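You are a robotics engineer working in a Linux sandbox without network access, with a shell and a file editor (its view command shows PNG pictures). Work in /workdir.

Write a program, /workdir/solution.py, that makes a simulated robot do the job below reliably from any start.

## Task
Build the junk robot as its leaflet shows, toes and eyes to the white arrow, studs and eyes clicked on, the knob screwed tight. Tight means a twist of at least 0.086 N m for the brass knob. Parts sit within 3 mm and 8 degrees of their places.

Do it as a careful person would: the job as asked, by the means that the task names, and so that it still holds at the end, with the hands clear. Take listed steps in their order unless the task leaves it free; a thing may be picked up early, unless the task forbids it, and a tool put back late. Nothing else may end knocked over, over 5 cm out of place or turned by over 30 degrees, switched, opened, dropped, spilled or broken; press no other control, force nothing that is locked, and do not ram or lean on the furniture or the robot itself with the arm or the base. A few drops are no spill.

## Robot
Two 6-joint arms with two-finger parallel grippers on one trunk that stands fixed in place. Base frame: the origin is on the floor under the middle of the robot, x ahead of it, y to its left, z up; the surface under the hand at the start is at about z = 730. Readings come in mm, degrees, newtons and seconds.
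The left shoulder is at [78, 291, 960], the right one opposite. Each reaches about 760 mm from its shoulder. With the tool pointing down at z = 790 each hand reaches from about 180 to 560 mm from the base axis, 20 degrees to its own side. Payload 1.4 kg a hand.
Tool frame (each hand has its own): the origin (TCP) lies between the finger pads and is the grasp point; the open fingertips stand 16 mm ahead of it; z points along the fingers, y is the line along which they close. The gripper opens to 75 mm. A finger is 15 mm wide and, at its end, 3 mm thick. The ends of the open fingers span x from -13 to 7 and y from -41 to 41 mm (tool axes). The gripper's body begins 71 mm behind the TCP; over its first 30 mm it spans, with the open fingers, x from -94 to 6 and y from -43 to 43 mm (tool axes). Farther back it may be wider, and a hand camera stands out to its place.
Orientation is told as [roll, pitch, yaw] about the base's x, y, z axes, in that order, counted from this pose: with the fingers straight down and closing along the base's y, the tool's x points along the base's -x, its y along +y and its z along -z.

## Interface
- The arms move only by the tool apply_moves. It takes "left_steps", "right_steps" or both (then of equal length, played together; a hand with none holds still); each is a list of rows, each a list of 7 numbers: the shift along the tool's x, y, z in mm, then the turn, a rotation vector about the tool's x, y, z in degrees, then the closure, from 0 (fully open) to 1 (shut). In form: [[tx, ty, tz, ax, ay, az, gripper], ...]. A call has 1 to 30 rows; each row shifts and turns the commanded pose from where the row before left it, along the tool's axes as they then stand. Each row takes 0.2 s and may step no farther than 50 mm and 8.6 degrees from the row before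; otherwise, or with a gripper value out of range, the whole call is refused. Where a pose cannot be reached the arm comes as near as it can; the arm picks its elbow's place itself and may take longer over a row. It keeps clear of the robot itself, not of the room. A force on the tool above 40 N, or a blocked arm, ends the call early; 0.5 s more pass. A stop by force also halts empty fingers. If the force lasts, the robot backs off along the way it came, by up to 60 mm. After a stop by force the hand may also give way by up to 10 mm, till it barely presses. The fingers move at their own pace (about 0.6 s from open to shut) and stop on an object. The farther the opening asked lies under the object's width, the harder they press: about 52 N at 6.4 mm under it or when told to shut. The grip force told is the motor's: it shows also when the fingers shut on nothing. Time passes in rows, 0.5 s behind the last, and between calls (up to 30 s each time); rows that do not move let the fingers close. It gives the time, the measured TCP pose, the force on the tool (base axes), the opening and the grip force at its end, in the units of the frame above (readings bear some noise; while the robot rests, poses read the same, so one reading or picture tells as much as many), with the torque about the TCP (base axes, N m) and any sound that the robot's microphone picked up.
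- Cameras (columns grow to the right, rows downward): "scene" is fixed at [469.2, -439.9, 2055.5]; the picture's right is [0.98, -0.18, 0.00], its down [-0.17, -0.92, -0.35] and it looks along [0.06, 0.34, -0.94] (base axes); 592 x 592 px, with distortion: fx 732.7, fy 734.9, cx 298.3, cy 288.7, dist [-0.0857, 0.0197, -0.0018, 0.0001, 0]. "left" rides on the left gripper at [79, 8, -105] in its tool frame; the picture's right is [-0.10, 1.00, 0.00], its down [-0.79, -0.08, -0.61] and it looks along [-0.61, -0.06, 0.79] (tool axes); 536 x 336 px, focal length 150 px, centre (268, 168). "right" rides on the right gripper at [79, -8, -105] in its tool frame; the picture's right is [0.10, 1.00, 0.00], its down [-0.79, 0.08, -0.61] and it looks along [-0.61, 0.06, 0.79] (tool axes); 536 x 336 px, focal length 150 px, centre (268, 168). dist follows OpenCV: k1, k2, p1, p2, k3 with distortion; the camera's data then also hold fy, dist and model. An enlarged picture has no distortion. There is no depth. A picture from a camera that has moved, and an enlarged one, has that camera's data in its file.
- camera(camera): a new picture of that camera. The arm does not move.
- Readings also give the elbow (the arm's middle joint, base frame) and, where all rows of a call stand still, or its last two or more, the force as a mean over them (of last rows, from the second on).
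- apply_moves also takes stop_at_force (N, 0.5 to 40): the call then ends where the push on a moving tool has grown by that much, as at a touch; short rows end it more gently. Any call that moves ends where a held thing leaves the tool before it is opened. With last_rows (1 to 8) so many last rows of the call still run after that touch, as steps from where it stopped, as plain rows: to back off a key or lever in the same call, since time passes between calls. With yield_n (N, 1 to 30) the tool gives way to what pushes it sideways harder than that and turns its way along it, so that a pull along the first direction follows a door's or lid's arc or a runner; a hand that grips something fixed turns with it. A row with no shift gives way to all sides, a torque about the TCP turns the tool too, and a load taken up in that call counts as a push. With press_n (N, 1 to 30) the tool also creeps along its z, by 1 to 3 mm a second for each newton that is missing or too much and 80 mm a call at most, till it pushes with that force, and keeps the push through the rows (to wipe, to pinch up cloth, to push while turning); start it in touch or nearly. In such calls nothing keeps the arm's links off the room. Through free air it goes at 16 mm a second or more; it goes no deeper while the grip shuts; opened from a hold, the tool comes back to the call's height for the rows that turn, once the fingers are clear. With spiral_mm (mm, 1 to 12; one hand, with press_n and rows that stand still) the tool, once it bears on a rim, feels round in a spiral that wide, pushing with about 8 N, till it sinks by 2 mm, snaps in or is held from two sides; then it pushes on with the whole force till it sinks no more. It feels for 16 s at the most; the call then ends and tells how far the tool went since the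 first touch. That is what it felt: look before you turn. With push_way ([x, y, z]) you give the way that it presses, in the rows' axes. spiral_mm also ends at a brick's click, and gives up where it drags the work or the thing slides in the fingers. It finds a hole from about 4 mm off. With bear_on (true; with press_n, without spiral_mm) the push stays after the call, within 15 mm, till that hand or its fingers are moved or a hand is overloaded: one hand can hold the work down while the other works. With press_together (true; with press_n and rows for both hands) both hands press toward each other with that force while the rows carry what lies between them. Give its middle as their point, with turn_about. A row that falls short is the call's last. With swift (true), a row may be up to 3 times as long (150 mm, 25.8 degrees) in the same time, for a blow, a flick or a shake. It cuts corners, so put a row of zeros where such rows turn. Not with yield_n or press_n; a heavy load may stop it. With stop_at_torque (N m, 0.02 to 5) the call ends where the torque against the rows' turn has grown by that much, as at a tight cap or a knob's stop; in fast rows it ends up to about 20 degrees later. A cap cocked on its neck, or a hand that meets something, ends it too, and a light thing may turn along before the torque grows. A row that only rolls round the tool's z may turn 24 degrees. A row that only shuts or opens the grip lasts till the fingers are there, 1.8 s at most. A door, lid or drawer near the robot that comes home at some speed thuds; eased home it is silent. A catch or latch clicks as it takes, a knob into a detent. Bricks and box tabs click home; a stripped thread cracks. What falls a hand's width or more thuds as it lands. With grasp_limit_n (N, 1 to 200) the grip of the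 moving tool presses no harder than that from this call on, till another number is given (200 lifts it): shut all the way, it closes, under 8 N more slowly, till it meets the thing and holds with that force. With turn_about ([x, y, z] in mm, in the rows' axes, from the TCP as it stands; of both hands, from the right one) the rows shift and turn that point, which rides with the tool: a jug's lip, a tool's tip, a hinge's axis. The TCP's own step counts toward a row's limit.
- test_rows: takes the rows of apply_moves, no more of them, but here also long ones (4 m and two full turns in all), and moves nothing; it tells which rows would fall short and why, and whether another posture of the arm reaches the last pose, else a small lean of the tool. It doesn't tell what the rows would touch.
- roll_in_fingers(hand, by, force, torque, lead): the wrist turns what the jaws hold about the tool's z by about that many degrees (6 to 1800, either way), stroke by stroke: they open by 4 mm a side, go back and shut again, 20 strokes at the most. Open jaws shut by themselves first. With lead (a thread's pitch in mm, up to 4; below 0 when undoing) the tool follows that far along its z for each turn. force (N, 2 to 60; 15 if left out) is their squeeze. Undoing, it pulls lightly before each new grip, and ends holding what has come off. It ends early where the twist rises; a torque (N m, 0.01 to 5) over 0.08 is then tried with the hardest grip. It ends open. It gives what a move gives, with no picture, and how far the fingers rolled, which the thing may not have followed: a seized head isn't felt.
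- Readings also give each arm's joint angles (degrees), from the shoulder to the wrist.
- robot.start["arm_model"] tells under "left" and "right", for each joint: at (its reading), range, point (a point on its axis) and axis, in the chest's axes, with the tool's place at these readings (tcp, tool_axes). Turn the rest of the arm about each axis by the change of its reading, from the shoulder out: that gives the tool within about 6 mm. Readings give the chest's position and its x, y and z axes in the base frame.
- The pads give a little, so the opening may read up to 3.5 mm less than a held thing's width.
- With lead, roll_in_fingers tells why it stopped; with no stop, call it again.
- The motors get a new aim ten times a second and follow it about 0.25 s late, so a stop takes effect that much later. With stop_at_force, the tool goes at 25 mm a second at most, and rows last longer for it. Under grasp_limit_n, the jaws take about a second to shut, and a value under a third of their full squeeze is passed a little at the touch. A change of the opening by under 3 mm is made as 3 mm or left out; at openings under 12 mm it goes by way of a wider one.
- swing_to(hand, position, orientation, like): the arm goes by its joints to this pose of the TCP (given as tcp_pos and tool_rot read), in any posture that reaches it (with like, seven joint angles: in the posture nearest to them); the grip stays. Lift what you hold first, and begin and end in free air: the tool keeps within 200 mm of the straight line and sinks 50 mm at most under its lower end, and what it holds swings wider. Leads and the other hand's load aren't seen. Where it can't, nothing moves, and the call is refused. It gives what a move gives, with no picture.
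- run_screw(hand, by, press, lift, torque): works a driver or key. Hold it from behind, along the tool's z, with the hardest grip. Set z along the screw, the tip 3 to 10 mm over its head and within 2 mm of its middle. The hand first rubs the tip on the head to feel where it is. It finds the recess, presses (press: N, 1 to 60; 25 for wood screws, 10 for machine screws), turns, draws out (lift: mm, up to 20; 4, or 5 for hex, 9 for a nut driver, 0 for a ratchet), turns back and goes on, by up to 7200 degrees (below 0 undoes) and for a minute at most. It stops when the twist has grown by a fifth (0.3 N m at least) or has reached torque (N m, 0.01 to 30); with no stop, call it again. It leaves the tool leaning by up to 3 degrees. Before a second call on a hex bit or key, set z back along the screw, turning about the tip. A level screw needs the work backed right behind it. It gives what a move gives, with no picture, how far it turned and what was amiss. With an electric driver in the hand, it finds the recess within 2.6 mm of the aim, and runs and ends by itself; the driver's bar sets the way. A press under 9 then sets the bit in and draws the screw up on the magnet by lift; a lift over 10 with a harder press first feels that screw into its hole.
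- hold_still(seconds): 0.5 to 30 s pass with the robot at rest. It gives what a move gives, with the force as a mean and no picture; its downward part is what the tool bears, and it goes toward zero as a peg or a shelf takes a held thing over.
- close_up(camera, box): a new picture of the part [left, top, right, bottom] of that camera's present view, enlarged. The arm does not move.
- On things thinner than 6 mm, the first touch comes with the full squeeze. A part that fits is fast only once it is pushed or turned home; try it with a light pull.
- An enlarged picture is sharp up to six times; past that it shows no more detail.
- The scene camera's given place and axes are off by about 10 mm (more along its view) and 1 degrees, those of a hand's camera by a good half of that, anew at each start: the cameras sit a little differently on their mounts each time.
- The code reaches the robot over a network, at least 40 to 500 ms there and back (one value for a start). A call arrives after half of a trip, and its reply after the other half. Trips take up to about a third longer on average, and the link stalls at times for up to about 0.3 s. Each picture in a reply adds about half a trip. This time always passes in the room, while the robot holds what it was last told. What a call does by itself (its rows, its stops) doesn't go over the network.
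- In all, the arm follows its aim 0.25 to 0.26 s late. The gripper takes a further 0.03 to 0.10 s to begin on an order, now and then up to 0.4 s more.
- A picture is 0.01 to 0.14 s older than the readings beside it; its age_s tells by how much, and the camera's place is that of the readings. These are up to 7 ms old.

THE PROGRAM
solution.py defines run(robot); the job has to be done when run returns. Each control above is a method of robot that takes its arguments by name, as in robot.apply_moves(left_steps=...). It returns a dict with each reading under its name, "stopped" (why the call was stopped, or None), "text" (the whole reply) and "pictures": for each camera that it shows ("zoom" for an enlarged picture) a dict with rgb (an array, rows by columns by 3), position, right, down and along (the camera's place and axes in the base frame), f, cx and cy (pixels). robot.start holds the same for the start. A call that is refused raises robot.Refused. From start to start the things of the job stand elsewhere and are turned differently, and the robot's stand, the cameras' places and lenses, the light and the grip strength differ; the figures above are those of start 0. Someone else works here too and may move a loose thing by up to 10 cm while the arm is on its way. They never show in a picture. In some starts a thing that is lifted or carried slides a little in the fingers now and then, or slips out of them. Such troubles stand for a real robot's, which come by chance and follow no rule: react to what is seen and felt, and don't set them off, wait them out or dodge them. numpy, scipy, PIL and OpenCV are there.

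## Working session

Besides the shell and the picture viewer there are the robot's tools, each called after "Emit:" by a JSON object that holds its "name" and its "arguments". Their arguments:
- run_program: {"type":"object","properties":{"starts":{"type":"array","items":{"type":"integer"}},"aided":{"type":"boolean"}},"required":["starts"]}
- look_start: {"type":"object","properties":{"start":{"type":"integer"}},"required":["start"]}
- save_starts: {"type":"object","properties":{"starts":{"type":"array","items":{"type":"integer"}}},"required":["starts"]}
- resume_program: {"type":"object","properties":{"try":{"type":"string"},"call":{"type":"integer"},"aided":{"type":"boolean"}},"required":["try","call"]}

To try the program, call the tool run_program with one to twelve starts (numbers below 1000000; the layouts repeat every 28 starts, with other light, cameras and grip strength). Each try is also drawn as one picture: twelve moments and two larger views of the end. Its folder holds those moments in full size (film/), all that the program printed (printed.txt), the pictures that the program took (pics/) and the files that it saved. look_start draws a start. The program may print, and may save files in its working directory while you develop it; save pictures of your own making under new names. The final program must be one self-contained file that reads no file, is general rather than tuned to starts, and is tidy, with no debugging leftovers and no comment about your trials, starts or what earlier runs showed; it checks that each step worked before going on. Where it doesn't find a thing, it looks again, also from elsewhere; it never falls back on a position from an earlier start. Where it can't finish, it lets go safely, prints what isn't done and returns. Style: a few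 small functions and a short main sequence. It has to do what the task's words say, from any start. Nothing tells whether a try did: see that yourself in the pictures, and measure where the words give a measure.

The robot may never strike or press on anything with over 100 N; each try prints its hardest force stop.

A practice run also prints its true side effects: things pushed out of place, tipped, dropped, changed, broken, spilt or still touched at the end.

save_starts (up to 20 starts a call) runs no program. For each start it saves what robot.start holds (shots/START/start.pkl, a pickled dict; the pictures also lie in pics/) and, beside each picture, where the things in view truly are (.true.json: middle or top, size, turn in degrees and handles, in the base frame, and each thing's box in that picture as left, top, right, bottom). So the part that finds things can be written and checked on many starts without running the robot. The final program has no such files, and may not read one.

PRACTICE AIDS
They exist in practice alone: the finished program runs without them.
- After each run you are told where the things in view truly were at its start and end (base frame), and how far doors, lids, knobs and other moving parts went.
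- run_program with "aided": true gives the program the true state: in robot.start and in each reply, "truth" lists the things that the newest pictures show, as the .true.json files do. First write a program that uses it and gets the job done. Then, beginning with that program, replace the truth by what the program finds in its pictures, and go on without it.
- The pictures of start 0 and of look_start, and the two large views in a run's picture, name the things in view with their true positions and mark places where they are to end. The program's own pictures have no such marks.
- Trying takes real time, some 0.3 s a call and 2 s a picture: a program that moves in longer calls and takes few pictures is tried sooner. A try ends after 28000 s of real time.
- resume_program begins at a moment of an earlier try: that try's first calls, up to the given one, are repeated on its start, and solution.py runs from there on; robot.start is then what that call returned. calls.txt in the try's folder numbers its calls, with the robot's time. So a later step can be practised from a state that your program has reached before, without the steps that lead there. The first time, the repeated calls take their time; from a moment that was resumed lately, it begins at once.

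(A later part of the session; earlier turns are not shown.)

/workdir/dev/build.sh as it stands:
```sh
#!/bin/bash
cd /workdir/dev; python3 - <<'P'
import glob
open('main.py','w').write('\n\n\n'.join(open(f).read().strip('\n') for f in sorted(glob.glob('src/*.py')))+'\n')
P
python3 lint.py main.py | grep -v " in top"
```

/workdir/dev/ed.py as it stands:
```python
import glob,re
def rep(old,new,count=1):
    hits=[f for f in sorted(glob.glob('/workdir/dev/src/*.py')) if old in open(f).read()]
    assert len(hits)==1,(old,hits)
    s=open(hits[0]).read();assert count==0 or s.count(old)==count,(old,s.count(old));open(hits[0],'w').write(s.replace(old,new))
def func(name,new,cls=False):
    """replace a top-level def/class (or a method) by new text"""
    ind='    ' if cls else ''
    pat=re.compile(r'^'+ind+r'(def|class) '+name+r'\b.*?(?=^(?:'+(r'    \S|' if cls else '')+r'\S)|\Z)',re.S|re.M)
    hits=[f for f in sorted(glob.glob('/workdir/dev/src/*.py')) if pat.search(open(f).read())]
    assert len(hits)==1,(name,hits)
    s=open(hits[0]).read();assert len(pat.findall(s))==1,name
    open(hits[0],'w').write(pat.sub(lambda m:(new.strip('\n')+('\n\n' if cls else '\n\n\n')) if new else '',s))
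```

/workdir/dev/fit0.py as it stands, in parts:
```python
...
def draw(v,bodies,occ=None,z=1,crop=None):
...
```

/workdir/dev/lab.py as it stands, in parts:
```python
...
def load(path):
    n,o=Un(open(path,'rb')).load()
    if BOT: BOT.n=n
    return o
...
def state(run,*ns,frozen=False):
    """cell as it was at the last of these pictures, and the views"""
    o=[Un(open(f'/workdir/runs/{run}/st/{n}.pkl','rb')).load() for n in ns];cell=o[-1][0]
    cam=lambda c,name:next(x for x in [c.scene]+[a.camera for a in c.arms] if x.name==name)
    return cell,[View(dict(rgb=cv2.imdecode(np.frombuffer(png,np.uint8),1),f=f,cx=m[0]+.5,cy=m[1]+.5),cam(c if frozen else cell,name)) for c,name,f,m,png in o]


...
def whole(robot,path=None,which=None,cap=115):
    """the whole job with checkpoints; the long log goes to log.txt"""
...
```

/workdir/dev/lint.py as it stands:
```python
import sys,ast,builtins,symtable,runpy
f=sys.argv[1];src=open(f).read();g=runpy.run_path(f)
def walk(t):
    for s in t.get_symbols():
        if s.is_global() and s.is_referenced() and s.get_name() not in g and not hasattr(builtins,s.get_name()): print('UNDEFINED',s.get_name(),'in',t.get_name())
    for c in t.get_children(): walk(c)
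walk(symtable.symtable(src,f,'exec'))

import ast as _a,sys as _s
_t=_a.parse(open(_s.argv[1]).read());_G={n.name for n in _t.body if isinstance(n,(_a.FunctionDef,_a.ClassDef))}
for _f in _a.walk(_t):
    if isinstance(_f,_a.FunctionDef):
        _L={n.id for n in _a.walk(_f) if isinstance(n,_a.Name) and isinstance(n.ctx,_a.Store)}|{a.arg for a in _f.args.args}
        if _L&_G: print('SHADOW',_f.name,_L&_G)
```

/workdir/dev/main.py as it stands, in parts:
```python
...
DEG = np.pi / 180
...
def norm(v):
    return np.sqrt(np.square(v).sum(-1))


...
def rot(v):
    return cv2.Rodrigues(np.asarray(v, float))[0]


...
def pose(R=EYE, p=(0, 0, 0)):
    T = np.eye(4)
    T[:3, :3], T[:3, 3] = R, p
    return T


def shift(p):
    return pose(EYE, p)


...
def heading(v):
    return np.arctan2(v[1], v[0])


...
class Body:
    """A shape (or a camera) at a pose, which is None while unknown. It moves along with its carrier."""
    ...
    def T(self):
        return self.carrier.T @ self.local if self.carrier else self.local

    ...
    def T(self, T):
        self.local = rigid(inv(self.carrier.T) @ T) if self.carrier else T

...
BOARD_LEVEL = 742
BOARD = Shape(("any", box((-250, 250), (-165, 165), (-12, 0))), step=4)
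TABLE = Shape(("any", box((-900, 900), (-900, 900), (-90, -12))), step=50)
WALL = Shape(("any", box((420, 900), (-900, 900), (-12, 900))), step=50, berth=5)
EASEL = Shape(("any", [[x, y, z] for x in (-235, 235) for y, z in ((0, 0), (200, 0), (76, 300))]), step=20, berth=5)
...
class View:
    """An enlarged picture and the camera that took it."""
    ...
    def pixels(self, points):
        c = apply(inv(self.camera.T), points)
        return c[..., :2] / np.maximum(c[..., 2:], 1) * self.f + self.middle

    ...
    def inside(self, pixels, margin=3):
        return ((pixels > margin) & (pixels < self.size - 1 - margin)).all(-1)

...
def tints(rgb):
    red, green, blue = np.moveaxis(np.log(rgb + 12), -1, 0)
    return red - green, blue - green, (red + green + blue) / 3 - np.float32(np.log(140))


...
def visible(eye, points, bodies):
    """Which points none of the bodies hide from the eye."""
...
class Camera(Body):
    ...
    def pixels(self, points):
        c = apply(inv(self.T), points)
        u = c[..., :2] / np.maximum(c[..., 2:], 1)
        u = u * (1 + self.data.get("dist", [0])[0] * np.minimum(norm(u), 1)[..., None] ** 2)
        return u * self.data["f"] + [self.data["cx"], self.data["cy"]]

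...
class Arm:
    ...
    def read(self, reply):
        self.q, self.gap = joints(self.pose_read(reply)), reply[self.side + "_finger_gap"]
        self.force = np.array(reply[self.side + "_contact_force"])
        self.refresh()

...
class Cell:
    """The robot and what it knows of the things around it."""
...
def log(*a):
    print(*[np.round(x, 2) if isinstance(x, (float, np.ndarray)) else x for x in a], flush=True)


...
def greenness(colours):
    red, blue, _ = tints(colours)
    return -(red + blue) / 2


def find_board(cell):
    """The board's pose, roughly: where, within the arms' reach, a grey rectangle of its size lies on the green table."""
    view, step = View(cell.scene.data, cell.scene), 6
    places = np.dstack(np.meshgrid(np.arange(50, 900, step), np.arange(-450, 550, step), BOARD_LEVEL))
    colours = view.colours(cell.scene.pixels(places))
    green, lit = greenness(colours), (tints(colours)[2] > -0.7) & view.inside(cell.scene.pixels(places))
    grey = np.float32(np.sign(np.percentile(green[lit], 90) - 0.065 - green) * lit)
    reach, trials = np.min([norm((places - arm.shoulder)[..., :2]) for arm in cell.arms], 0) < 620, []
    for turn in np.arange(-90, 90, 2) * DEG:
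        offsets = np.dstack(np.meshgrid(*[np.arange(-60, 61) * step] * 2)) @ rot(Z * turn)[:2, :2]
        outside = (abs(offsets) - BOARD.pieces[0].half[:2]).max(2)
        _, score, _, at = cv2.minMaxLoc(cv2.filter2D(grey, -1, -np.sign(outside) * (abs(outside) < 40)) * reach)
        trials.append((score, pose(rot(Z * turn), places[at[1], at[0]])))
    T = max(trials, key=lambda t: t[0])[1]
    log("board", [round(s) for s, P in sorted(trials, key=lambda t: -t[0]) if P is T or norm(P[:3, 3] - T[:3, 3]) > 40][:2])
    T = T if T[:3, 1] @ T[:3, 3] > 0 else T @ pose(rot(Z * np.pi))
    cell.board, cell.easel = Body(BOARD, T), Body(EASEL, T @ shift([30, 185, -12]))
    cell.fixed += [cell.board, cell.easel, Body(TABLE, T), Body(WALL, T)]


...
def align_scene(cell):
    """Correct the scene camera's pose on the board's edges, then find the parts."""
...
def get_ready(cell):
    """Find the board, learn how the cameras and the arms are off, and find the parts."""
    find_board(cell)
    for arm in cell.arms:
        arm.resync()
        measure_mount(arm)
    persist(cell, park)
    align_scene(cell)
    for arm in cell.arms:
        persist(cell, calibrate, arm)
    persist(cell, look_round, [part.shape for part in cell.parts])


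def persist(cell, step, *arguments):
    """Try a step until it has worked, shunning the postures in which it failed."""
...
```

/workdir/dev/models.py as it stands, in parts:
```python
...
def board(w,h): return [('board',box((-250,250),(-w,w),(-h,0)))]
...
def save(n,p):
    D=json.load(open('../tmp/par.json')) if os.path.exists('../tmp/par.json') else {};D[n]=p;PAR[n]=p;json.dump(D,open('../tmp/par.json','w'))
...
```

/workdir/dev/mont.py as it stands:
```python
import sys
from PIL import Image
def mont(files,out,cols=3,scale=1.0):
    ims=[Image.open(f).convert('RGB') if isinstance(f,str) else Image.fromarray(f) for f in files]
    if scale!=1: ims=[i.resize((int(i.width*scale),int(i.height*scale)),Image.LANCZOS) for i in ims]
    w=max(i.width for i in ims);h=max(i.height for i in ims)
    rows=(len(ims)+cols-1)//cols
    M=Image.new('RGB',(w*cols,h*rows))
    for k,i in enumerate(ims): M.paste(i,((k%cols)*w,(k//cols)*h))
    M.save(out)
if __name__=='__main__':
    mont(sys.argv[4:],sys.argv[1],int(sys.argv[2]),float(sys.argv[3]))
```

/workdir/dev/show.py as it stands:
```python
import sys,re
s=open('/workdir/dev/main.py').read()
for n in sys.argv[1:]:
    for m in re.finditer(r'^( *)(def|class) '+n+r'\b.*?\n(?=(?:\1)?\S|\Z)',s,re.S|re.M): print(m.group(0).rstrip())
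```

View /tmp/m.png

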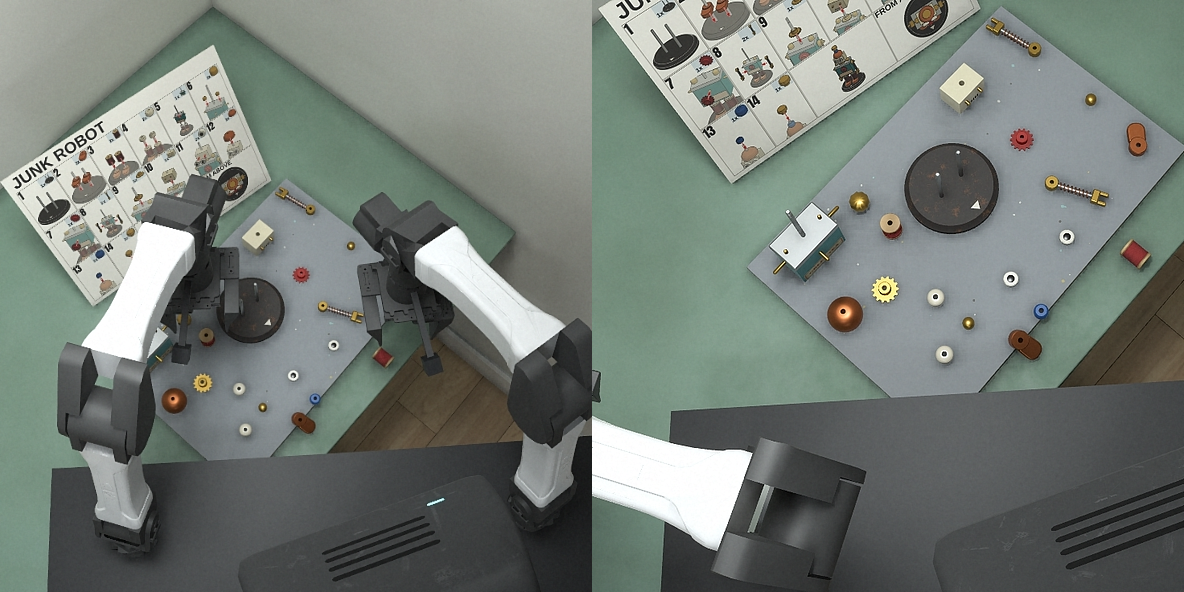

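```bash
cd /workdir/dev; python3 show.py Camera keep_best fit; cat > t_b2.py <<'E'
from lab import *
cell,vs=state('042_start233',18)
print(cell.board.T[:3,3],heading(cell.board.T[:,0])/DEG)
a=draw(vs[0],[cell.board])
cell,vs=state('042_start233',21)
v=View(cell.scene.data,cell.scene) if 0 else None
cell2,vs2=state('042_start233',24,18)
cell3,vs3=state('042_start233',18,24)
b=draw(vs3[0],[cell3.board])
Image.fromarray(np.hstack([a,b])).save('/tmp/m.png')
E
python3 t_b2.py; head -30 ../runs/042_start233/calls.txt | cut -c1-150
```

```text
class Camera(Body):
    def __init__(self, robot, name):
        self.robot, self.name, self.data = robot, name, robot.start["pictures"][name]
        axes = Rotation.from_matrix(np.array([self.data[k] for k in ("right", "down", "along")]).T)
        super().__init__(None, pose(axes.as_matrix(), self.data["position"]))
        self.size, self.gain = np.array(self.data["rgb"].shape[1::-1]), np.ones(3, np.float32)

    def pixels(self, points):
        c = apply(inv(self.T), points)
        u = c[..., :2] / np.maximum(c[..., 2:], 1)
        u = u * (1 + self.data.get("dist", [0])[0] * np.minimum(norm(u), 1)[..., None] ** 2)
        return u * self.data["f"] + [self.data["cx"], self.data["cy"]]

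    def zoom(self, middle, half):
        half = self.size * np.clip(np.max(half / self.size), 1 / 12, 1 / 2)
        middle = np.clip(middle, half, self.size - half)
        corners = [int(round(v)) for v in (*(middle - half), *(middle + half))]
        return View(self.robot.close_up(camera=self.name, box=corners)["pictures"]["zoom"], self)

    def view(self, centre, radius):
        """A picture of what lies within a radius of a point."""
        pixels = self.pixels(centre + radius * np.vstack([self.T[:3, :2].T, -self.T[:3, :2].T]))
        return self.zoom(pixels.mean(0), np.ptp(pixels, axis=0) / 2)
def keep_best(bodies, attempt, variants, enough=np.inf):
    """Try variants of a fit, each from the bodies' present poses, until one scores enough. Returns the best score."""
    def put(poses):
        for body, local in zip(bodies, poses):
            body.local = local

    start, results = [body.local for body in bodies], []
    for variant in variants:
        put(start)
        results.append((attempt(variant), [body.local for body in bodies]))
        if results[-1][0] > enough:
            break
    score, best = max(results, key=lambda r: r[0])
    put(best)
    return score
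def fit(views, bodies, free, others=(), reaches=(12, 5, 3)):
    """Move the free bodies and cameras until the outlines of the bodies lie on the pictures' edges.

    free gives for each the spread of its shift and turn. Returns each body's share of matched outline.
    """
    covariance = block_diag(*[np.diag(np.square(s)) if np.ndim(s) == 1 else s for s in free.values()])
    prior, x = np.linalg.inv(covariance), np.zeros(len(covariance))
    before = [(b.local @ inv(b.T), b.T) for b in free]
    for reach in reaches:
        found, total = [], 0
        for view in views:
            for n, body in enumerate(bodies):
                points, pixels, across, piece = outline(view, body, [*bodies, *others]) if view.covers(body) else [[]] * 4
                if len(points) < 4:
                    continue
                c = apply(inv(view.camera.T), points)
                g = np.c_[across, -(across * c[:, :2]).sum(1) / c[:, 2]] * view.f / c[:, 2:] @ view.camera.T[:3, :3].T
                J = np.hstack([np.c_[g, np.cross(points - b.T[:3, 3], g)] * (body.rides(b) - (b is view.camera))
                               for b in free])
                i, offset, strength = edges_near(view, pixels, across, body.shape.colours[piece], reach)
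                found.append((J, np.full(len(J), n), i + total, offset, strength))
                total += len(J)
        if not found:
            return np.zeros(len(bodies))
        J, owner, i, offset, strength = map(np.concatenate, zip(*found))
        step = search(J, i, offset, strength, reach, covariance) if reach == reaches[0] > 6 else 0 * x
        for blur in np.geomspace(max(reach / 5, 1), max(reach / 12, 0.7), 6):
            pull = strength ** 2 * np.exp(-0.5 * ((offset - (J @ step)[i]) / blur) ** 2)
            weight = np.bincount(i, pull, total)
            aim = np.bincount(i, pull * offset, total) / (weight + 1e-12)
            weight = weight / (weight + 0.15)
            A = J.T * weight / (2 * blur) ** 2
            step = np.linalg.solve(A @ J + prior, A @ aim - prior @ x)
        x += step
        for b, (to_carrier, T), change in zip(free, before, x.reshape(-1, 6)):
            b.local = rigid(to_carrier @ twisted(T, change))
    return np.bincount(owner, weight, len(bodies)) / (np.bincount(owner, minlength=len(bodies)) + 5)
[170. 336. 742.] 0.0
1 1.0 s swing_to
2 2.2 s apply_moves
3 2.2 s close_up
4 3.4 s apply_moves
5 3.5 s close_up
6 4.5 s swing_to
7 5.7 s apply_moves
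8 5.7 s close_up
9 6.7 s apply_moves
10 6.8 s close_up
11 7.8 s swing_to
12 8.5 s swing_to
13 13.4 s apply_moves
14 18.6 s apply_moves
15 18.6 s close_up
16 18.8 s close_up
17 18.9 s close_up
18 19.0 s close_up
19 19.1 s close_up
20 19.2 s close_up
21 19.4 s close_up
22 25.3 s swing_to
23 26.1 s swing_to
24 29.9 s apply_moves
25 30.0 s close_up
26 32.5 s apply_moves
27 32.5 s close_up
28 34.4 s apply_moves
29 34.4 s close_up
30 37.2 s apply_movesTraceback (most recent call last):
  File "/workdir/dev/t_b2.py", line 7, in <module>
    cell2,vs2=state('042_start233',24,18)
              ~~~~~^^^^^^^^^^^^^^^^^^^^^^
  File "/workdir/dev/lab.py", line 71, in state
    o=[Un(open(f'/workdir/runs/{run}/st/{n}.pkl','rb')).load() for n in ns];cell=o[-1][0]
          ~~~~^^^^^^^^^^^^^^^^^^^^^^^^^^^^^^^^^^^^^^^^
FileNotFoundError: [Errno 2] No such file or directory: '/workdir/runs/042_start233/st/24.pkl'
```

View /tmp/m.png

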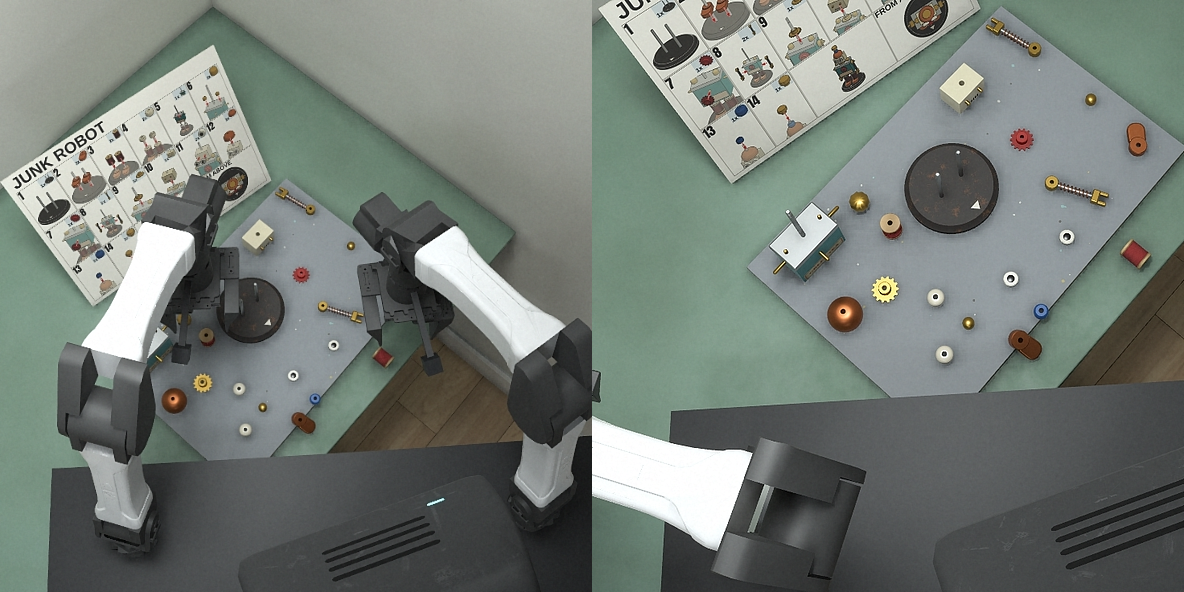

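```bash
cd /workdir/dev; python3 show.py visible View Arm.whole Arm.bodies | head -90; grep -h "board \[" ../runs/04[02]_start*/log.txt; sed -n 1,140p src/6_arm.py
```

```text
def visible(eye, points, bodies):
    """Which points none of the bodies hide from the eye."""
    rays, lengths, seen = unit(points - eye), norm(points - eye), np.ones(len(points), bool)
    for body in bodies:
        i = np.flatnonzero(passes(eye, rays, lengths, body.centre, body.shape.radius) & seen)
        if len(i):
            seen[i] = ~body.shape.hides(apply(inv(body.T), eye), rays[i] @ body.T[:3, :3], lengths[i])
    return seen
class View:
    """An enlarged picture and the camera that took it."""

    def __init__(self, picture, camera):
        self.rgb, self.f, self.camera = picture["rgb"], picture["f"], camera
        self.middle = np.array([picture["cx"], picture["cy"]]) - 0.5
        self.size = np.array(self.rgb.shape[1::-1])
        self.smooth = cv2.GaussianBlur(self.rgb.astype(np.float32), (0, 0), 0.7)

    def pixels(self, points):
        c = apply(inv(self.camera.T), points)
        return c[..., :2] / np.maximum(c[..., 2:], 1) * self.f + self.middle

    def colours(self, pixels):
        return cv2.remap(self.smooth, pixels.astype(np.float32), None, cv2.INTER_LINEAR,
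                         borderMode=cv2.BORDER_REPLICATE) * self.camera.gain

    def inside(self, pixels, margin=3):
        return ((pixels > margin) & (pixels < self.size - 1 - margin)).all(-1)

    def covers(self, body):
        depth = apply(inv(self.camera.T), body.centre)[2] - body.shape.radius
        return depth < 10 or self.inside(self.pixels(body.centre), -1.5 * self.f * body.shape.radius / depth)
#0 board [2335, 1273]
#25 board [0.7]
#0 board [2149, 1437]
#23 board [0.63]
#0 board [2549, 1320]
#26 board [0.65]
#0 board [2130, 1263]
#27 board [0.7]
#0 board [2783, 1244]
#25 board [0.71]
#0 board [2149, 999]
#23 board [0.67]
#0 board [2375, 1302]
#26 board [0.72]
#0 board [2206, 1258]
#23 board [0.66]
#0 board [2704, 1237]
#24 board [0.72]
#0 board [2097, 1139]
#25 board [0.69]
#0 board [1898, 1001]
#29 board [0.7]
#0 board [3061, 1288]
#0 board [2658, 1332]
#0 board [2660, 1142]
#0 board [2243, 989]
#0 board [2377, 1198]
#0 board [2915, 1256]
#0 board [2659, 1382]
#0 board [1199, 1134]
#0 board [1873, 835]
#0 board [2499, 1310]
#0 board [2224, 1238]
#0 board [2104, 1285]
# ---------------------------------------------------------------- the arms

LINKS = ((Z, (0, 0, 0)), (Y, (20, 0, 0)), (Y, (0, 0, 264)), (Y, (245, 0, 60)), (Z, (74, 0, 0)), (X, (0, 0, 0)))
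FLANGE = pose(rot(Y * np.pi / 2), (166.35, 0, -44.05))
LOWEST = np.array([-100, -80, -54, -80, -81, -111]) * DEG
HIGHEST = np.array([100, 110, 79, 81, 81, 111]) * DEG
FRICTION = np.array([0.45, 1.4, 1.1, 1.0, 0.9, 0.75]) * DEG
STIFFNESS = np.array([75, 78, 80, 13, 13, 13]) * 1000.0
BREAKAWAY = np.array([0.7, 2.6, 2.1, 1.7, 1.3, 1.4]) * DEG


def frames(q):
    """The poses of an arm's links and, last, of its tool, seen from its shoulder."""
    chain = [np.eye(4)]
    for (axis, offset), turn in zip(LINKS, q):
        chain.append(chain[-1] @ pose(rot(axis * turn), offset))
    return chain[1:] + [chain[-1] @ FLANGE]


def joints(T):
    """The joint angles for one tool pose or many, seen from the shoulder; beyond the limits where out of reach."""
    def turned(a, b, by):
        return a * np.cos(by) + b * np.sin(by), b * np.cos(by) - a * np.sin(by)

    x, y, z, p = T[..., :3, :].T
    wrist = p - 166.35 * z - 44.05 * x
    swing = heading(wrist)
    (zx, zy), (yx, yy) = turned(z[0], z[1], swing), turned(y[0], y[1], swing)
    pitch, aside = np.arctan2(-z[2], zx), np.pi / 2 - arccos(zy)
    yz, yx = turned(y[2], yx, pitch)
    out, up = np.hypot(*wrist[:2]) - 20 - 74 * np.cos(pitch), wrist[2] + 74 * np.sin(pitch)
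    upper, fore, span = 264, np.hypot(245, 60), np.hypot(out, up)
    shoulder = np.arctan2(out, up) - arccos((upper ** 2 + span ** 2 - fore ** 2) / (2 * upper * span))
    elbow = np.arctan2(245, -60) - arccos((upper ** 2 + fore ** 2 - span ** 2) / (2 * upper * fore))
    return np.array([swing, shoulder, elbow, pitch - shoulder - elbow, aside, np.arctan2(yz, turned(yx, yy, aside)[1])]).T


def levers(q):
    """The lever in metres with which the hand's weight bears on each joint."""
    q, pitch = q.T, q[..., 1:4].sum(-1)
    wrist, none = (0.074 + 0.09 * np.cos(q[4])) * np.cos(pitch), 0 * pitch
    elbow = wrist / 2 + 0.252 * np.cos(q[1] + q[2] - 0.24)
    return np.array([none, elbow + 0.4 * np.sin(q[1]), elbow, wrist, -0.09 * np.sin(q[4]) * np.sin(pitch), none]).T


def leeway(q):
    """How far the joints are from their limits, and the wrist from the first joint's axis; below zero where q cannot be taken."""
    upper, lower = q[..., 1], q[..., 1] + q[..., 2]
    ahead = 264 * np.sin(upper) + 245 * np.cos(lower) + 60 * np.sin(lower)
    return np.minimum(np.minimum(q - LOWEST, HIGHEST - q).min(-1), (ahead - 35) / 100)


def fingers(T, gap):
    return [Body(FINGER, T @ pose(np.diag([1, s, 1]), Y * s * gap / 2)) for s in (1, -1)]


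class Camera(Body):
    def __init__(self, robot, name):
        self.robot, self.name, self.data = robot, name, robot.start["pictures"][name]
        axes = Rotation.from_matrix(np.array([self.data[k] for k in ("right", "down", "along")]).T)
        super().__init__(None, pose(axes.as_matrix(), self.data["position"]))
        self.size, self.gain = np.array(self.data["rgb"].shape[1::-1]), np.ones(3, np.float32)

    def pixels(self, points):
        c = apply(inv(self.T), points)
        u = c[..., :2] / np.maximum(c[..., 2:], 1)
        u = u * (1 + self.data.get("dist", [0])[0] * np.minimum(norm(u), 1)[..., None] ** 2)
        return u * self.data["f"] + [self.data["cx"], self.data["cy"]]

    def zoom(self, middle, half):
        half = self.size * np.clip(np.max(half / self.size), 1 / 12, 1 / 2)
        middle = np.clip(middle, half, self.size - half)
        corners = [int(round(v)) for v in (*(middle - half), *(middle + half))]
        return View(self.robot.close_up(camera=self.name, box=corners)["pictures"]["zoom"], self)

    def view(self, centre, radius):
        """A picture of what lies within a radius of a point."""
        pixels = self.pixels(centre + radius * np.vstack([self.T[:3, :2].T, -self.T[:3, :2].T]))
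        return self.zoom(pixels.mean(0), np.ptp(pixels, axis=0) / 2)


class Arm:
    """One arm: its readings, what it was told, and how its true pose differs from the one read."""

    def __init__(self, robot, side, crew):
        self.robot, self.side, self.crew, self.sign = robot, side, crew, 1 if side == "left" else -1
        self.shoulder, self.camera = np.array([60.0, 300 * self.sign, 960]), Camera(robot, side)
        self.errors, self.bias, self.sightings = np.zeros(21), np.zeros(6), []
        self.lead, self.breakaway = np.array([-FRICTION, FRICTION]), np.array([BREAKAWAY, BREAKAWAY])
        self.held, self.opening, self.clicked = None, 75.0, False
        self.trunk, self.berth, self.mishaps = Body(TRUNK, np.eye(4)), 18, []
        self.mount = inv(shift(self.shoulder) @ self.pose_read(robot.start)) @ self.camera.T
        self.read(robot.start)
        self.told, self.aim = self.q, frames(self.q)[-1]

    def pose_read(self, reply):
        R = Rotation.from_euler("xyz", reply[self.side + "_tool_rot"], degrees=True).as_matrix() @ DOWN
        return pose(R, reply[self.side + "_tcp_pos"] - self.shoulder)

    def read(self, reply):
        self.q, self.gap = joints(self.pose_read(reply)), reply[self.side + "_finger_gap"]
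        self.force = np.array(reply[self.side + "_contact_force"])
        self.refresh()

    def refresh(self):
        self.camera.T = self.tool(self.q) @ self.mount

    @property
    def T(self):
        return self.camera.T @ inv(self.mount)

    @property
    def hold(self):
        """The pose of the held part in the tool's frame."""
        return self.mount @ self.held.local

    def believe_camera(self):
        """Take the camera's fitted pose as true for the postures near this one."""
        self.bias = self.bias + (self.solve(self.T) - self.q).clip(-0.1, 0.1)

    def links(self, q, errors=None):
        e = self.errors if errors is None else errors
        q = q + e[3:9] + (self.bias if errors is None else 0)
        chain = shift(self.shoulder + e[:3]) @ frames(q + e[9:15] * levers(q))
        chain[-1] = chain[-1] @ pose(rot(e[18:]), e[15:18])
        return chain

    def tool(self, q):
        """Where the tool truly is when the joints read q."""
        return self.links(q)[-1]

    def solve(self, T):
        """What the joints read when the tool truly is at T."""
        e = self.errors
        q = joints(shift(-self.shoulder - e[:3]) @ T @ inv(pose(rot(e[18:]), e[15:18])))
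        return q - e[9:15] * levers(q) - e[3:9] - self.bias

    def strain(self, T):
        """How unwelcome the posture for a tool pose is: near the joints' limits, or near one in which a step failed."""
        q = self.solve(T)
```

```bash
cd /workdir/dev; cat > e_.py <<'E'
from ed import *
func('find_board','''def find_board(cell, picture):
    """The board's pose, roughly: where, within the arms' reach, a grey rectangle of its size lies on the green table."""
    view, step, scene = View(picture, cell.scene), 6, cell.scene
    places = np.dstack(np.meshgrid(np.arange(50, 900, step), np.arange(-450, 550, step), BOARD_LEVEL))
    robot = [cell.arms[0].trunk] + [body for arm in cell.arms for body in arm.whole()]
    colours, shown = view.colours(scene.pixels(places)), visible(scene.T[:3, 3], places.reshape(-1, 3), robot)
    green, lit = greenness(colours), (tints(colours)[2] > -0.7) & view.inside(scene.pixels(places))
    lit &= shown.reshape(lit.shape)
    grey = np.float32(np.sign(np.percentile(green[lit], 90) - 0.065 - green) * lit)
    reach, trials = np.min([norm((places - arm.shoulder)[..., :2]) for arm in cell.arms], 0) < 620, []
    for turn in np.arange(-90, 90, 2) * DEG:
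        offsets = np.dstack(np.meshgrid(*[np.arange(-60, 61) * step] * 2)) @ rot(Z * turn)[:2, :2]
        outside = (abs(offsets) - BOARD.pieces[0].half[:2]).max(2)
        _, score, _, at = cv2.minMaxLoc(cv2.filter2D(grey, -1, -np.sign(outside) * (abs(outside) < 40)) * reach)
        trials.append((score, pose(rot(Z * turn), places[at[1], at[0]])))
    T = max(trials, key=lambda t: t[0])[1]
    log("board", [round(s) for s, P in sorted(trials, key=lambda t: -t[0]) if P is T or norm(P[:3, 3] - T[:3, 3]) > 40][:2])
    T = T if T[:3, 1] @ T[:3, 3] > 0 else T @ pose(rot(Z * np.pi))
    cell.board, cell.easel = Body(BOARD, T), Body(EASEL, T @ shift([30, 185, -12]))
    cell.fixed = [cell.board, cell.easel, Body(TABLE, T), Body(WALL, T)]
''')
rep('''    find_board(cell)
    for arm''','''    find_board(cell, cell.scene.data)
    for arm''')
rep('''    persist(cell, park)
    align_scene(cell)''','''    persist(cell, park)
    find_board(cell, cell.scene.robot.camera(camera="scene")["pictures"]["scene"])
    align_scene(cell)''')
E
python3 e_.py; bash build.sh; cat > t_board.py <<'E'
from dv import *
class R: pass
def pic(d,n):
    j=json.load(open(f'{d}/{n}.json'));j['rgb']=np.array(Image.open(f'{d}/{n}.png').convert('RGB'));return j
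r=R();r.start=pickle.load(open(f'/workdir/shots/9/start.pkl','rb'))
print(json.load(open('/workdir/runs/042_start233/pics/000_scene.json')))
print({k:v for k,v in r.start['pictures']['scene'].items() if k!='rgb'})
for k in sorted(int(p.split('/')[-1]) for p in glob.glob('/workdir/shots/*'))[::3]:
    r=R();r.start=pickle.load(open(f'/workdir/shots/{k}/start.pkl','rb'))
    c=Cell(r);find_board(c,c.scene.data)
    print(k,k%28,c.board.T[:2,3],round(heading(c.board.T[:,0])/DEG))
E
python3 t_board.py | paste - - | cut -c1-900
```

```text
{'position': [11.3, 86.9, 2003.1], 'right': [-0.0514, -0.9987, 0.0], 'down': [-0.9357, 0.0481, -0.3495], 'along': [0.349, -0.018, -0.9369], 'f': 732.7, 'cx': 298.3, 'cy': 288.7, 'fy': 734.9, 'dist': [-0.0857, 0.0197, -0.0018, 0.0001, 0], 'model': 'radial', 'age_s': 0.07}	{'position': array([ 401.1, -229. , 1663.2]), 'right': array([ 0.99, -0.13,  0.  ]), 'down': array([-0.13, -0.94, -0.3 ]), 'along': array([ 0.04,  0.3 , -0.95]), 'f': 530.5, 'cx': 298.3, 'cy': 288.7, 'fy': 532.1, 'dist': array([-0.09,  0.02, -0.  ,  0.  ,  0.  ]), 'model': 'radial', 'age_s': 0.038}
board [2470, 1305]	0 0 [494.   6.] -46
board [2637, 1146]	3 3 [482. 108.] -46
board [2350, 1137]	6 6 [488. 120.] -44
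board [2112, 948]	9 9 [440. 108.] -42
board [2159, 1143]	12 12 [458. 102.] -46
board [2378, 1171]	15 15 [434. 132.] -46
board [1838, 1304]	18 18 [446.  60.] -46
board [2316, 1171]	21 21 [416.  84.] -46
board [2558, 1303]	28 0 [530.  -6.] -44
board [2441, 1336]	31 3 [470. 126.] -44
board [2663, 1136]	34 6 [506. 144.] -46
board [2058, 1142]	37 9 [440. 120.] -44
board [2358, 1235]	40 12 [410.  66.] -44
board [1679, 999]	43 15 [446. 150.] -46
board [2038, 1384]	46 18 [422.  90.] -46
board [1881, 1141]	49 21 [452.  84.] -44
board [2002, 1232]	52 24 [380. 174.] -44
board [1532, 980]	55 27 [440.  66.] -46
board [2822, 1337]	58 2 [416.  90.] -46
board [2303, 1106]	61 5 [410.  72.] -46
```

Emit:
{"name": "save_starts", "arguments": {"starts": [233]}}

```text
shots/233: start.pkl, pics/000_scene.true.json, pics/000_right.true.json, pics/000_left.true.json
```

```bash
cd /workdir/dev; cat > t_b2.py <<'E'
from lab import *
class R: pass
r=R();r.start=pickle.load(open(f'/workdir/shots/233/start.pkl','rb'))
c=Cell(r);find_board(c,c.scene.data);print(c.board.T[:2,3],round(heading(c.board.T[:,0])/DEG))
v=View(c.scene.data,c.scene)
a=draw(v,[c.board,c.arms[0].trunk]+[b for arm in c.arms for b in arm.whole()])
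# parked picture: undistorted zoom
for run in sorted(glob.glob('/workdir/runs/04[02]_start*')):
    run=run.split('/')[-1]
    ns=sorted(int(x[:-4]) for x in os.listdir(f'/workdir/runs/{run}/st'))
    for n in ns:
        cell,vs=state(run,n)
        if vs[0].camera.name=='scene': break
    old=cell.board.T.copy();v=vs[0]
    cell.scene.data=dict(f=v.f,cx=v.middle[0],cy=v.middle[1],rgb=v.rgb)
    find_board(cell,cell.scene.data);print(run,n,cell.board.T[:2,3]-old[:2,3],round(heading(cell.board.T[:,0])/DEG))
    if '233' in run: b=draw(v,[cell.board])
Image.fromarray(np.hstack([a,b])).save('/tmp/m.png')
E
python3 t_b2.py | paste - -
```

```text
#0 board [1233, 1098]	[416. 126.] -44
#0 board [3044, 1306]	040_start178 15 [0. 0.] -46
#0 board [2843, 1498]	040_start186 15 [0. 0.] -44
#0 board [2683, 1279]	040_start187 15 [6. 0.] -46
#0 board [2842, 1347]	040_start188 15 [0. 6.] -46
#0 board [3225, 1322]	040_start190 16 [ 0. -6.] -46
#0 board [2942, 1423]	040_start192 15 [0. 0.] -46
#0 board [3179, 1342]	040_start193 15 [0. 0.] -46
#0 board [2764, 1296]	040_start197 15 [0. 0.] -44
#0 board [3068, 1227]	040_start200 16 [0. 0.] -46
#0 board [2966, 1350]	040_start204 15 [-6.  0.] -44
#0 board [2966, 1331]	040_start212 16 [0. 0.] -44
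#0 board [3244, 1551]	042_start224 15 [0. 0.] -44
#0 board [2954, 1262]	042_start226 15 [0. 0.] -46
#0 board [3310, 1356]	042_start227 15 [0. 0.] -46
#0 board [3237, 1326]	042_start228 15 [0. 0.] -46
#0 board [3097, 1354]	042_start229 15 [ 0. -6.] -46
#0 board [3297, 1328]	042_start230 15 [0. 0.] -46
#0 board [3074, 1492]	042_start231 16 [-6.  0.] -46
#0 board [2759, 1354]	042_start233 15 [ 246. -210.] -44
#0 board [2569, 1131]	042_start235 15 [ 6. -6.] -46
#0 board [3092, 1314]	042_start236 15 [0. 0.] -44
#0 board [3077, 1312]	042_start237 16 [0. 0.] -46
#0 board [3020, 1394]	042_start264 15 [-6.  0.] -46
```

View /tmp/m.png

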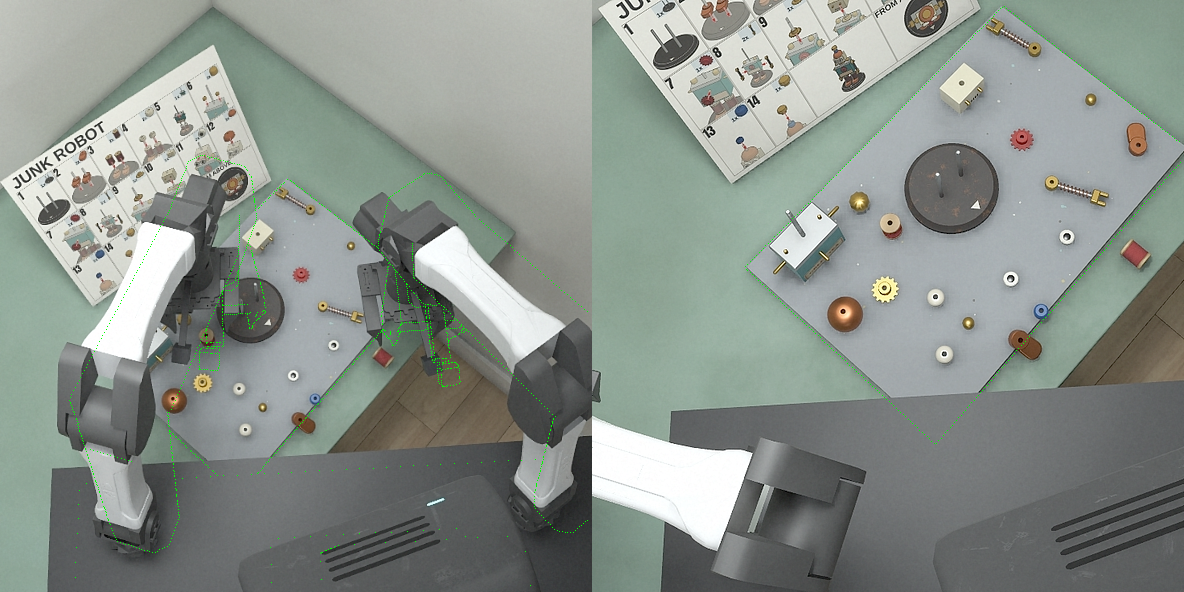

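```bash
cd /workdir/dev; cat > t_eye4.py <<'E'
import glob,re
for f in sorted(glob.glob('/workdir/runs/04[02]_start*/log.txt')):
    L=open(f).read().split('\n');on=False;print('=====',f.split('/')[-2])
    for i,l in enumerate(L):
        if '==== seat' in l: on='eye' in l
        if not on: continue
        if 'mounting' in l: print(' ',l[:60],end=' ');nw=0
        if '  work' in l: last=l;nw+=1
        if '  lean' in l: print('L'+l.split()[-1],end=' ')
        if '  pinch' in l: print('\n      ',nw,re.sub(r' +',' ',last)[:90],'|',l.split('pinch')[1])
        if 'SOUND' in l and 'thud' in l: print('THUD',l.split()[0],end=' ')
        if '!!' in l: print('\n      !!',l[:80])
E
python3 t_eye4.py | cut -c1-170
```

```text
===== 040_start178
  #1135   mounting 0.73 0 L-0.65 
       4 #1158 work 0.44 [-0.21 0.22 -5. ] [-1.76 1.49 3.18] [-1.1 0.3 -0.3] |  left 0.48 45.4
  #1211   mounting 0.81 0 L0.24 
       4 #1230 work 0.46 [-0.44 -0.08 -4.28] [-0.17 0.17 6.02] [-0.8 2.5 0.1] |  left 0.59 45.2
===== 040_start186
  #1016   mounting 0.73 0 L-0.29 
       3 #1035 work 0.44 [-0.2 0.57 -5.33] [ 0.36 -0.3 3.13] [-1.1 1.1 0.6] |  left 0.46 45.0
  #1073   mounting 0.95 0 L-0.03 
       5 #1095 work 0.49 [-0.69 -0.15 -4.11] [-0.56 0.48 5.45] [ 0.2 -1. -0.9] |  left 0.6 45.0
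===== 040_start187
  #1151   mounting 0.67 0 L0.02 
       4 #1179 work 0.49 [-0.17 0.09 -5.11] [-1.73 1.21 1.27] [-0.3 1.6 -0.8] |  left 0.46 45.1
  #1210   mounting 0.88 0 L0.14 
       3 #1229 work 0.51 [ 0.02 -0.38 -4.71] [-0.52 0.36 1.99] [ 0.3 0.2 -0.9] |  left 0.53 45.1
===== 040_start188
  #1407   mounting 0.74 0 L0.99 
       3 #1427 work 0.38 [-0.96 2.05 -4.38] [ 2.79 -2.35 3.88] [-0.8 2.9 -0.9] |  left 0.58 45.2
  #1459   mounting 0.97 0 L0.56 
       5 #1483 work 0.5 [-0.61 0.17 -5.21] [ 0.38 -0.36 2.97] [-0.3 0.1 0.2] |  left 0.45 45.2
===== 040_start190
  #1613   mounting 0.89 0 L-0.05 
       5 #1638 work 0.51 [ 0.43 0.21 -4.2 ] [-0.06 -0.24 -6.95] [ 0.2 0.3 -0.1] |  right 0.66 44.9
  #1791   mounting 1.3 0 L4.81 L0.39 L0.59 
       17 #1858 work 0.45 [ 0.31 0.7 -4.33] [-0.1 -0.74 -4.92] [-1.4 -3.1 -0.7] |  right 0.66 45.2
===== 040_start192
  #1067   mounting 0.76 0 L-0.27 THUD #1092 
       3 #1089 work 0.4 [-0.07 0.2 -5.25] [-0.67 -0.64 3.69] [0.8 0.7 0.5] |  right 0.44 42.0

      !! #1140 !! Trying again: the eye does not show on its peg
  #1167   mounting 1.21 0 L3.25 L1.58 L1.57 L1.61 
       9 #1199 work 0.46 [-0.24 0.81 -4.75] [-0.31 -0.51 2.61] [ 1. 1.9 -0.3] |  right 0.5 45.1
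  #1348   mounting 1.62 0 L2.43 L-0.33 
       7 #1376 work 0.5 [-0.04 0.52 -4.7 ] [ 0.34 0.65 -0.69] [-0.3 -0.8 -0.2] |  right 0.51 45.1
===== 040_start193
  #1176   mounting 0.94 0 L-0.65 
       14 #1247 work 0.5 [-0.12 0.49 -4.94] [2.82 2.84 3.11] [ 1. 0.7 -1.5] |  right 0.49 45.2
  #1284   mounting 1.0 0 L-0.14 
       10 #1344 work 0.47 [ 0.08 -1.45 -5.97] [ 0.53 0.6 -0.1 ] [ 0.6 -0.4 -1. ] |  right 0.34 45.0
===== 040_start197
  #1032   mounting 1.3 0 L-0.05 
       3 #1051 work 0.55 [-0.17 0.2 -4.58] [-0.64 0.83 3.54] [-0.2 -0.3 -1.3] |  left 0.58 45.2
  #1168   mounting 1.58 0 L1.88 L0.33 
       12 #1223 work 0.29 [-0.16 1.14 -4.87] [ 0.79 -1.3 4.59] [ 0.2 0.4 -0.8] |  left 0.55 45.2
===== 040_start200
  #1077   mounting 2.49 0 L-0.09 
       3 #1103 work 0.48 [ 0.22 0.2 -4.68] [-0.09 -0.25 -2.13] [-1.1 -0.3 -1.2] |  right 0.53 45.2

      !! #1135 !! Trying again: the left arm falls short
  #1255   mounting inf None 
      !! #1255 !! Trying again: the eye cannot be seated as it is held
  #1293   mounting 2.76 0 
      !! #1314 !! Trying again: the eye has slipped
  #1357   mounting inf None 
      !! #1357 !! Trying again: the eye cannot be seated as it is held
  #1400   mounting inf None 
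      !! #1400 !! Trying again: the eye cannot be seated as it is held

      !! #1587 !! Trying again: the eye is out of reach

      !! #1599 !! Trying again: the eye is out of reach

      !! #1609 !! Trying again: the eye is out of reach

      !! #1609 !! GAVE UP eye
===== 040_start204
  #1183   mounting 0.78 0 L0.05 
       4 #1202 work 0.5 [-0.33 0.34 -5.13] [-0.09 -0.08 1.68] [-3.8 -1.6 0. ] |  right 0.42 45.1

      !! #1229 !! Trying again: the eye does not lie as expected
  #1262   mounting 0.76 0 L0.68 
       5 #1285 work 0.42 [-0.35 0.63 -5.54] [0.56 0.47 2.22] [-0.3 -0.4 -0.3] |  right 0.41 45.1
===== 040_start212
  #1037   mounting 0.81 0 L0.23 
       3 #1052 work 0.54 [-0.36 1.03 -4.33] [0.34 0.43 1.31] [-4.4 -1.3 -0.8] |  right 0.51 45.0
  #1125   mounting 0.83 0 L2.78 L1.16 
       10 #1171 work 0.46 [-0.26 -1.24 -5.48] [1.24 1.61 2.64] [2.9 0.1 0.8] |  right 0.41 45.1
===== 042_start224
  #1090   mounting 0.76 0 
      !! #1124 !! Trying again: the left arm would pass its limits
  #1160   mounting 0.71 0 L0.03 
       3 #1179 work 0.44 [-0.11 0.22 -4.88] [ 1.5 -1.11 1.73] [ 0.9 -1.3 -0.1] |  left 0.49 45.1
  #1236   mounting 0.7 0 L-0.78 
       6 #1263 work 0.44 [-0.14 -0.04 -4.97] [ 0.84 -0.69 4.04] [0. 0.1 0. ] |  left 0.48 45.4
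===== 042_start226
  #1171   mounting 0.79 0 L0.05 
       4 #1192 work 0.49 [-0.31 0.07 -5.21] [ 1.06 -1.12 2.52] [ 0.1 0.5 -0.2] |  left 0.47 45.2
  #1226   mounting 0.88 0 L0.56 
       4 #1247 work 0.44 [-0.51 0.02 -5.01] [-0.18 0.21 5.18] [-0.2 0.8 -1. ] |  left 0.49 45.2
===== 042_start227
  #1177   mounting 0.71 0 L0.99 
       5 #1201 work 0.41 [-0.37 0.88 -5.74] [ 3.96 -2.03 2.14] [ 0.7 0.8 -0.8] |  left 0.37 45.1
  #1230   mounting 0.72 0 L2.27 L2.15 L1.32 L0.88 
       7 #1262 work 0.41 [ 0.44 0.25 -6.29] [ 1.28 -0.59 -0.13] [ 0.6 -0.6 -0.3] |  left 0.29 45.1
===== 042_start228
  #1141   mounting 0.91 0 L4.24 L3.28 L0.66 
       9 #1178 work 0.36 [ 0.14 0.98 -5.26] [-0.88 -1.96 -3.28] [-0.3 0. -0.4] |  right 0.47 45.4
  #1251   mounting 3.17 0 
      !! #1290 !! Trying again: the eye has slipped
  #1338   mounting 2.88 0 
      !! #1364 !! Trying again: the eye has slipped
  #1451   mounting 0.76 0 L0.9 THUD #1475 
       5 #1473 work 0.27 [ 3.16 1.71 -7.15] [ -5.05 -11.73 -20.48] [0.9 3.9 0. ] |  right 0.2 43.2

      !! #1533 !! Trying again: the eye does not show on its peg
  #1742   mounting 1.18 0 L1.0 THUD #1770 THUD #1771 
       5 #1768 work 0.19 [ 2.72 1.1 -9.63] [0.72 1.82 4.48] [ 0. 0.6 -0.7] |  right 0.21 43.4

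      !! #1870 !! Trying again: the eye does not show on its peg

      !! #1964 !! Trying again: the eye does not show on its peg

      !! #1995 !! GAVE UP eye
===== 042_start229
  #1233   mounting 0.9 0 
      !! #1269 !! Trying again: the left arm would pass its limits
  #1311   mounting 0.94 0 L0.02 
       3 #1328 work 0.44 [-0.26 -0.08 -4.32] [-0.47 0.51 3.67] [-0.7 0.6 -0.7] |  left 0.59 45.2
  #1606   mounting 2.31 0 L0.61 
       3 #1636 work 0.44 [-0.53 0.2 -4.34] [ 0.98 -1.11 5.18] [-0.7 -0.6 1.4] |  left 0.59 45.1
===== 042_start230
  #1199   mounting 1.04 0 L3.68 L3.04 L1.85 L1.81 THUD #1244 
       10 #1241 work 0.36 [ 0.4 0.64 -4.95] [-0.33 -1.18 -5.71] [-0.9 -3.2 0.1] |  right 0.55 42.1

      !! #1342 !! Trying again: the eye does not show on its peg

      !! #1445 !! Trying again: the eye does not show on its peg

      !! #1546 !! Trying again: the eye does not show on its peg

      !! #1647 !! Trying again: the eye does not show on its peg

      !! #1751 !! Trying again: the eye does not show on its peg

      !! #1852 !! Trying again: the eye does not show on its peg

      !! #1952 !! Trying again: the eye does not show on its peg

      !! #1983 !! GAVE UP eye
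  #2194   mounting 1.41 0 L1.06 
       4 #2217 work 0.39 [ 1.8 0.14 -4.88] [-0.12 -0.77 -2.5 ] [ 0.2 0. -0.9] |  right 0.57 45.1
===== 042_start231
  #1147   mounting 0.77 0 L0.73 
       3 #1174 work 0.49 [-0.08 -0.22 -4.62] [ 0.6 -0.45 0.92] [ 0.4 1.8 -0.3] |  left 0.53 45.2
  #1240   mounting 0.72 0 L-0.38 
       3 #1257 work 0.33 [-0.27 0.61 -4.2 ] [ 0.26 -0.19 4.17] [ 0.4 -0.5 -1.1] |  left 0.62 45.4
===== 042_start233
===== 042_start235
  #1306   mounting 0.81 0 L4.09 L0.43 
       14 #1370 work 0.44 [ 0. 0.69 -5.82] [0.76 0.8 1.41] [ 2.4 0.6 -1.1] |  right 0.36 45.1
  #1434   mounting 1.09 0 L4.69 L2.43 L2.33 L0.97 L1.09 
       14 #1488 work 0.35 [-0.15 -0.02 -6.54] [ 0.99 1.52 -1.26] [ 0.2 0. -0.7] |  right 0.26 45.1
===== 042_start236
  #1222   mounting 0.92 0 L0.19 
       3 #1242 work 0.49 [ 0.9 0.24 -4.34] [ 0.51 1.09 -3.78] [-1.2 -0.8 -0.6] |  right 0.57 45.3
  #1278   mounting 3.02 0 
      !! #1312 !! Trying again: the eye has slipped
  #1378   mounting 1.04 0 L0.65 
      !! #1410 !! Trying again: no free way for the right arm

       4 #1405 work 0.41 [ 0.57 0.65 -5.46] [-0.2 -0.47 -4.36] [-2.9 -4.3 0.5] |  right 0.51 45.3
===== 042_start237
  #1061   mounting 0.85 0 L0.45 
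       6 #1091 work 0.38 [ 0.18 1.27 -4.4 ] [1.65 4.22 3.08] [-0.7 -1. -0.8] |  right 0.57 45.1
  #1260   mounting 1.08 0 
      !! #1292 !! Trying again: the right arm would pass its limits
  #1336   mounting 1.0 0 L0.38 
       3 #1362 work 0.46 [ 0.09 0.51 -6.22] [ 0.03 0.05 -1.36] [-0.6 -0.4 -0.6] |  right 0.28 45.1
===== 042_start264
  #1239   mounting 0.71 0 L0.26 
       3 #1259 work 0.46 [ 0.55 0.24 -4.93] [-0.84 -1.05 -3.82] [-0.3 -1.6 -0.5] |  right 0.49 45.2
  #1290   mounting 0.8 0 L3.16 L0.29 
       6 #1314 work 0.35 [ 0.43 0.83 -5.21] [-0.69 -1.7 -5.7 ] [1.1 1.2 1. ] |  right 0.45 45.2
```

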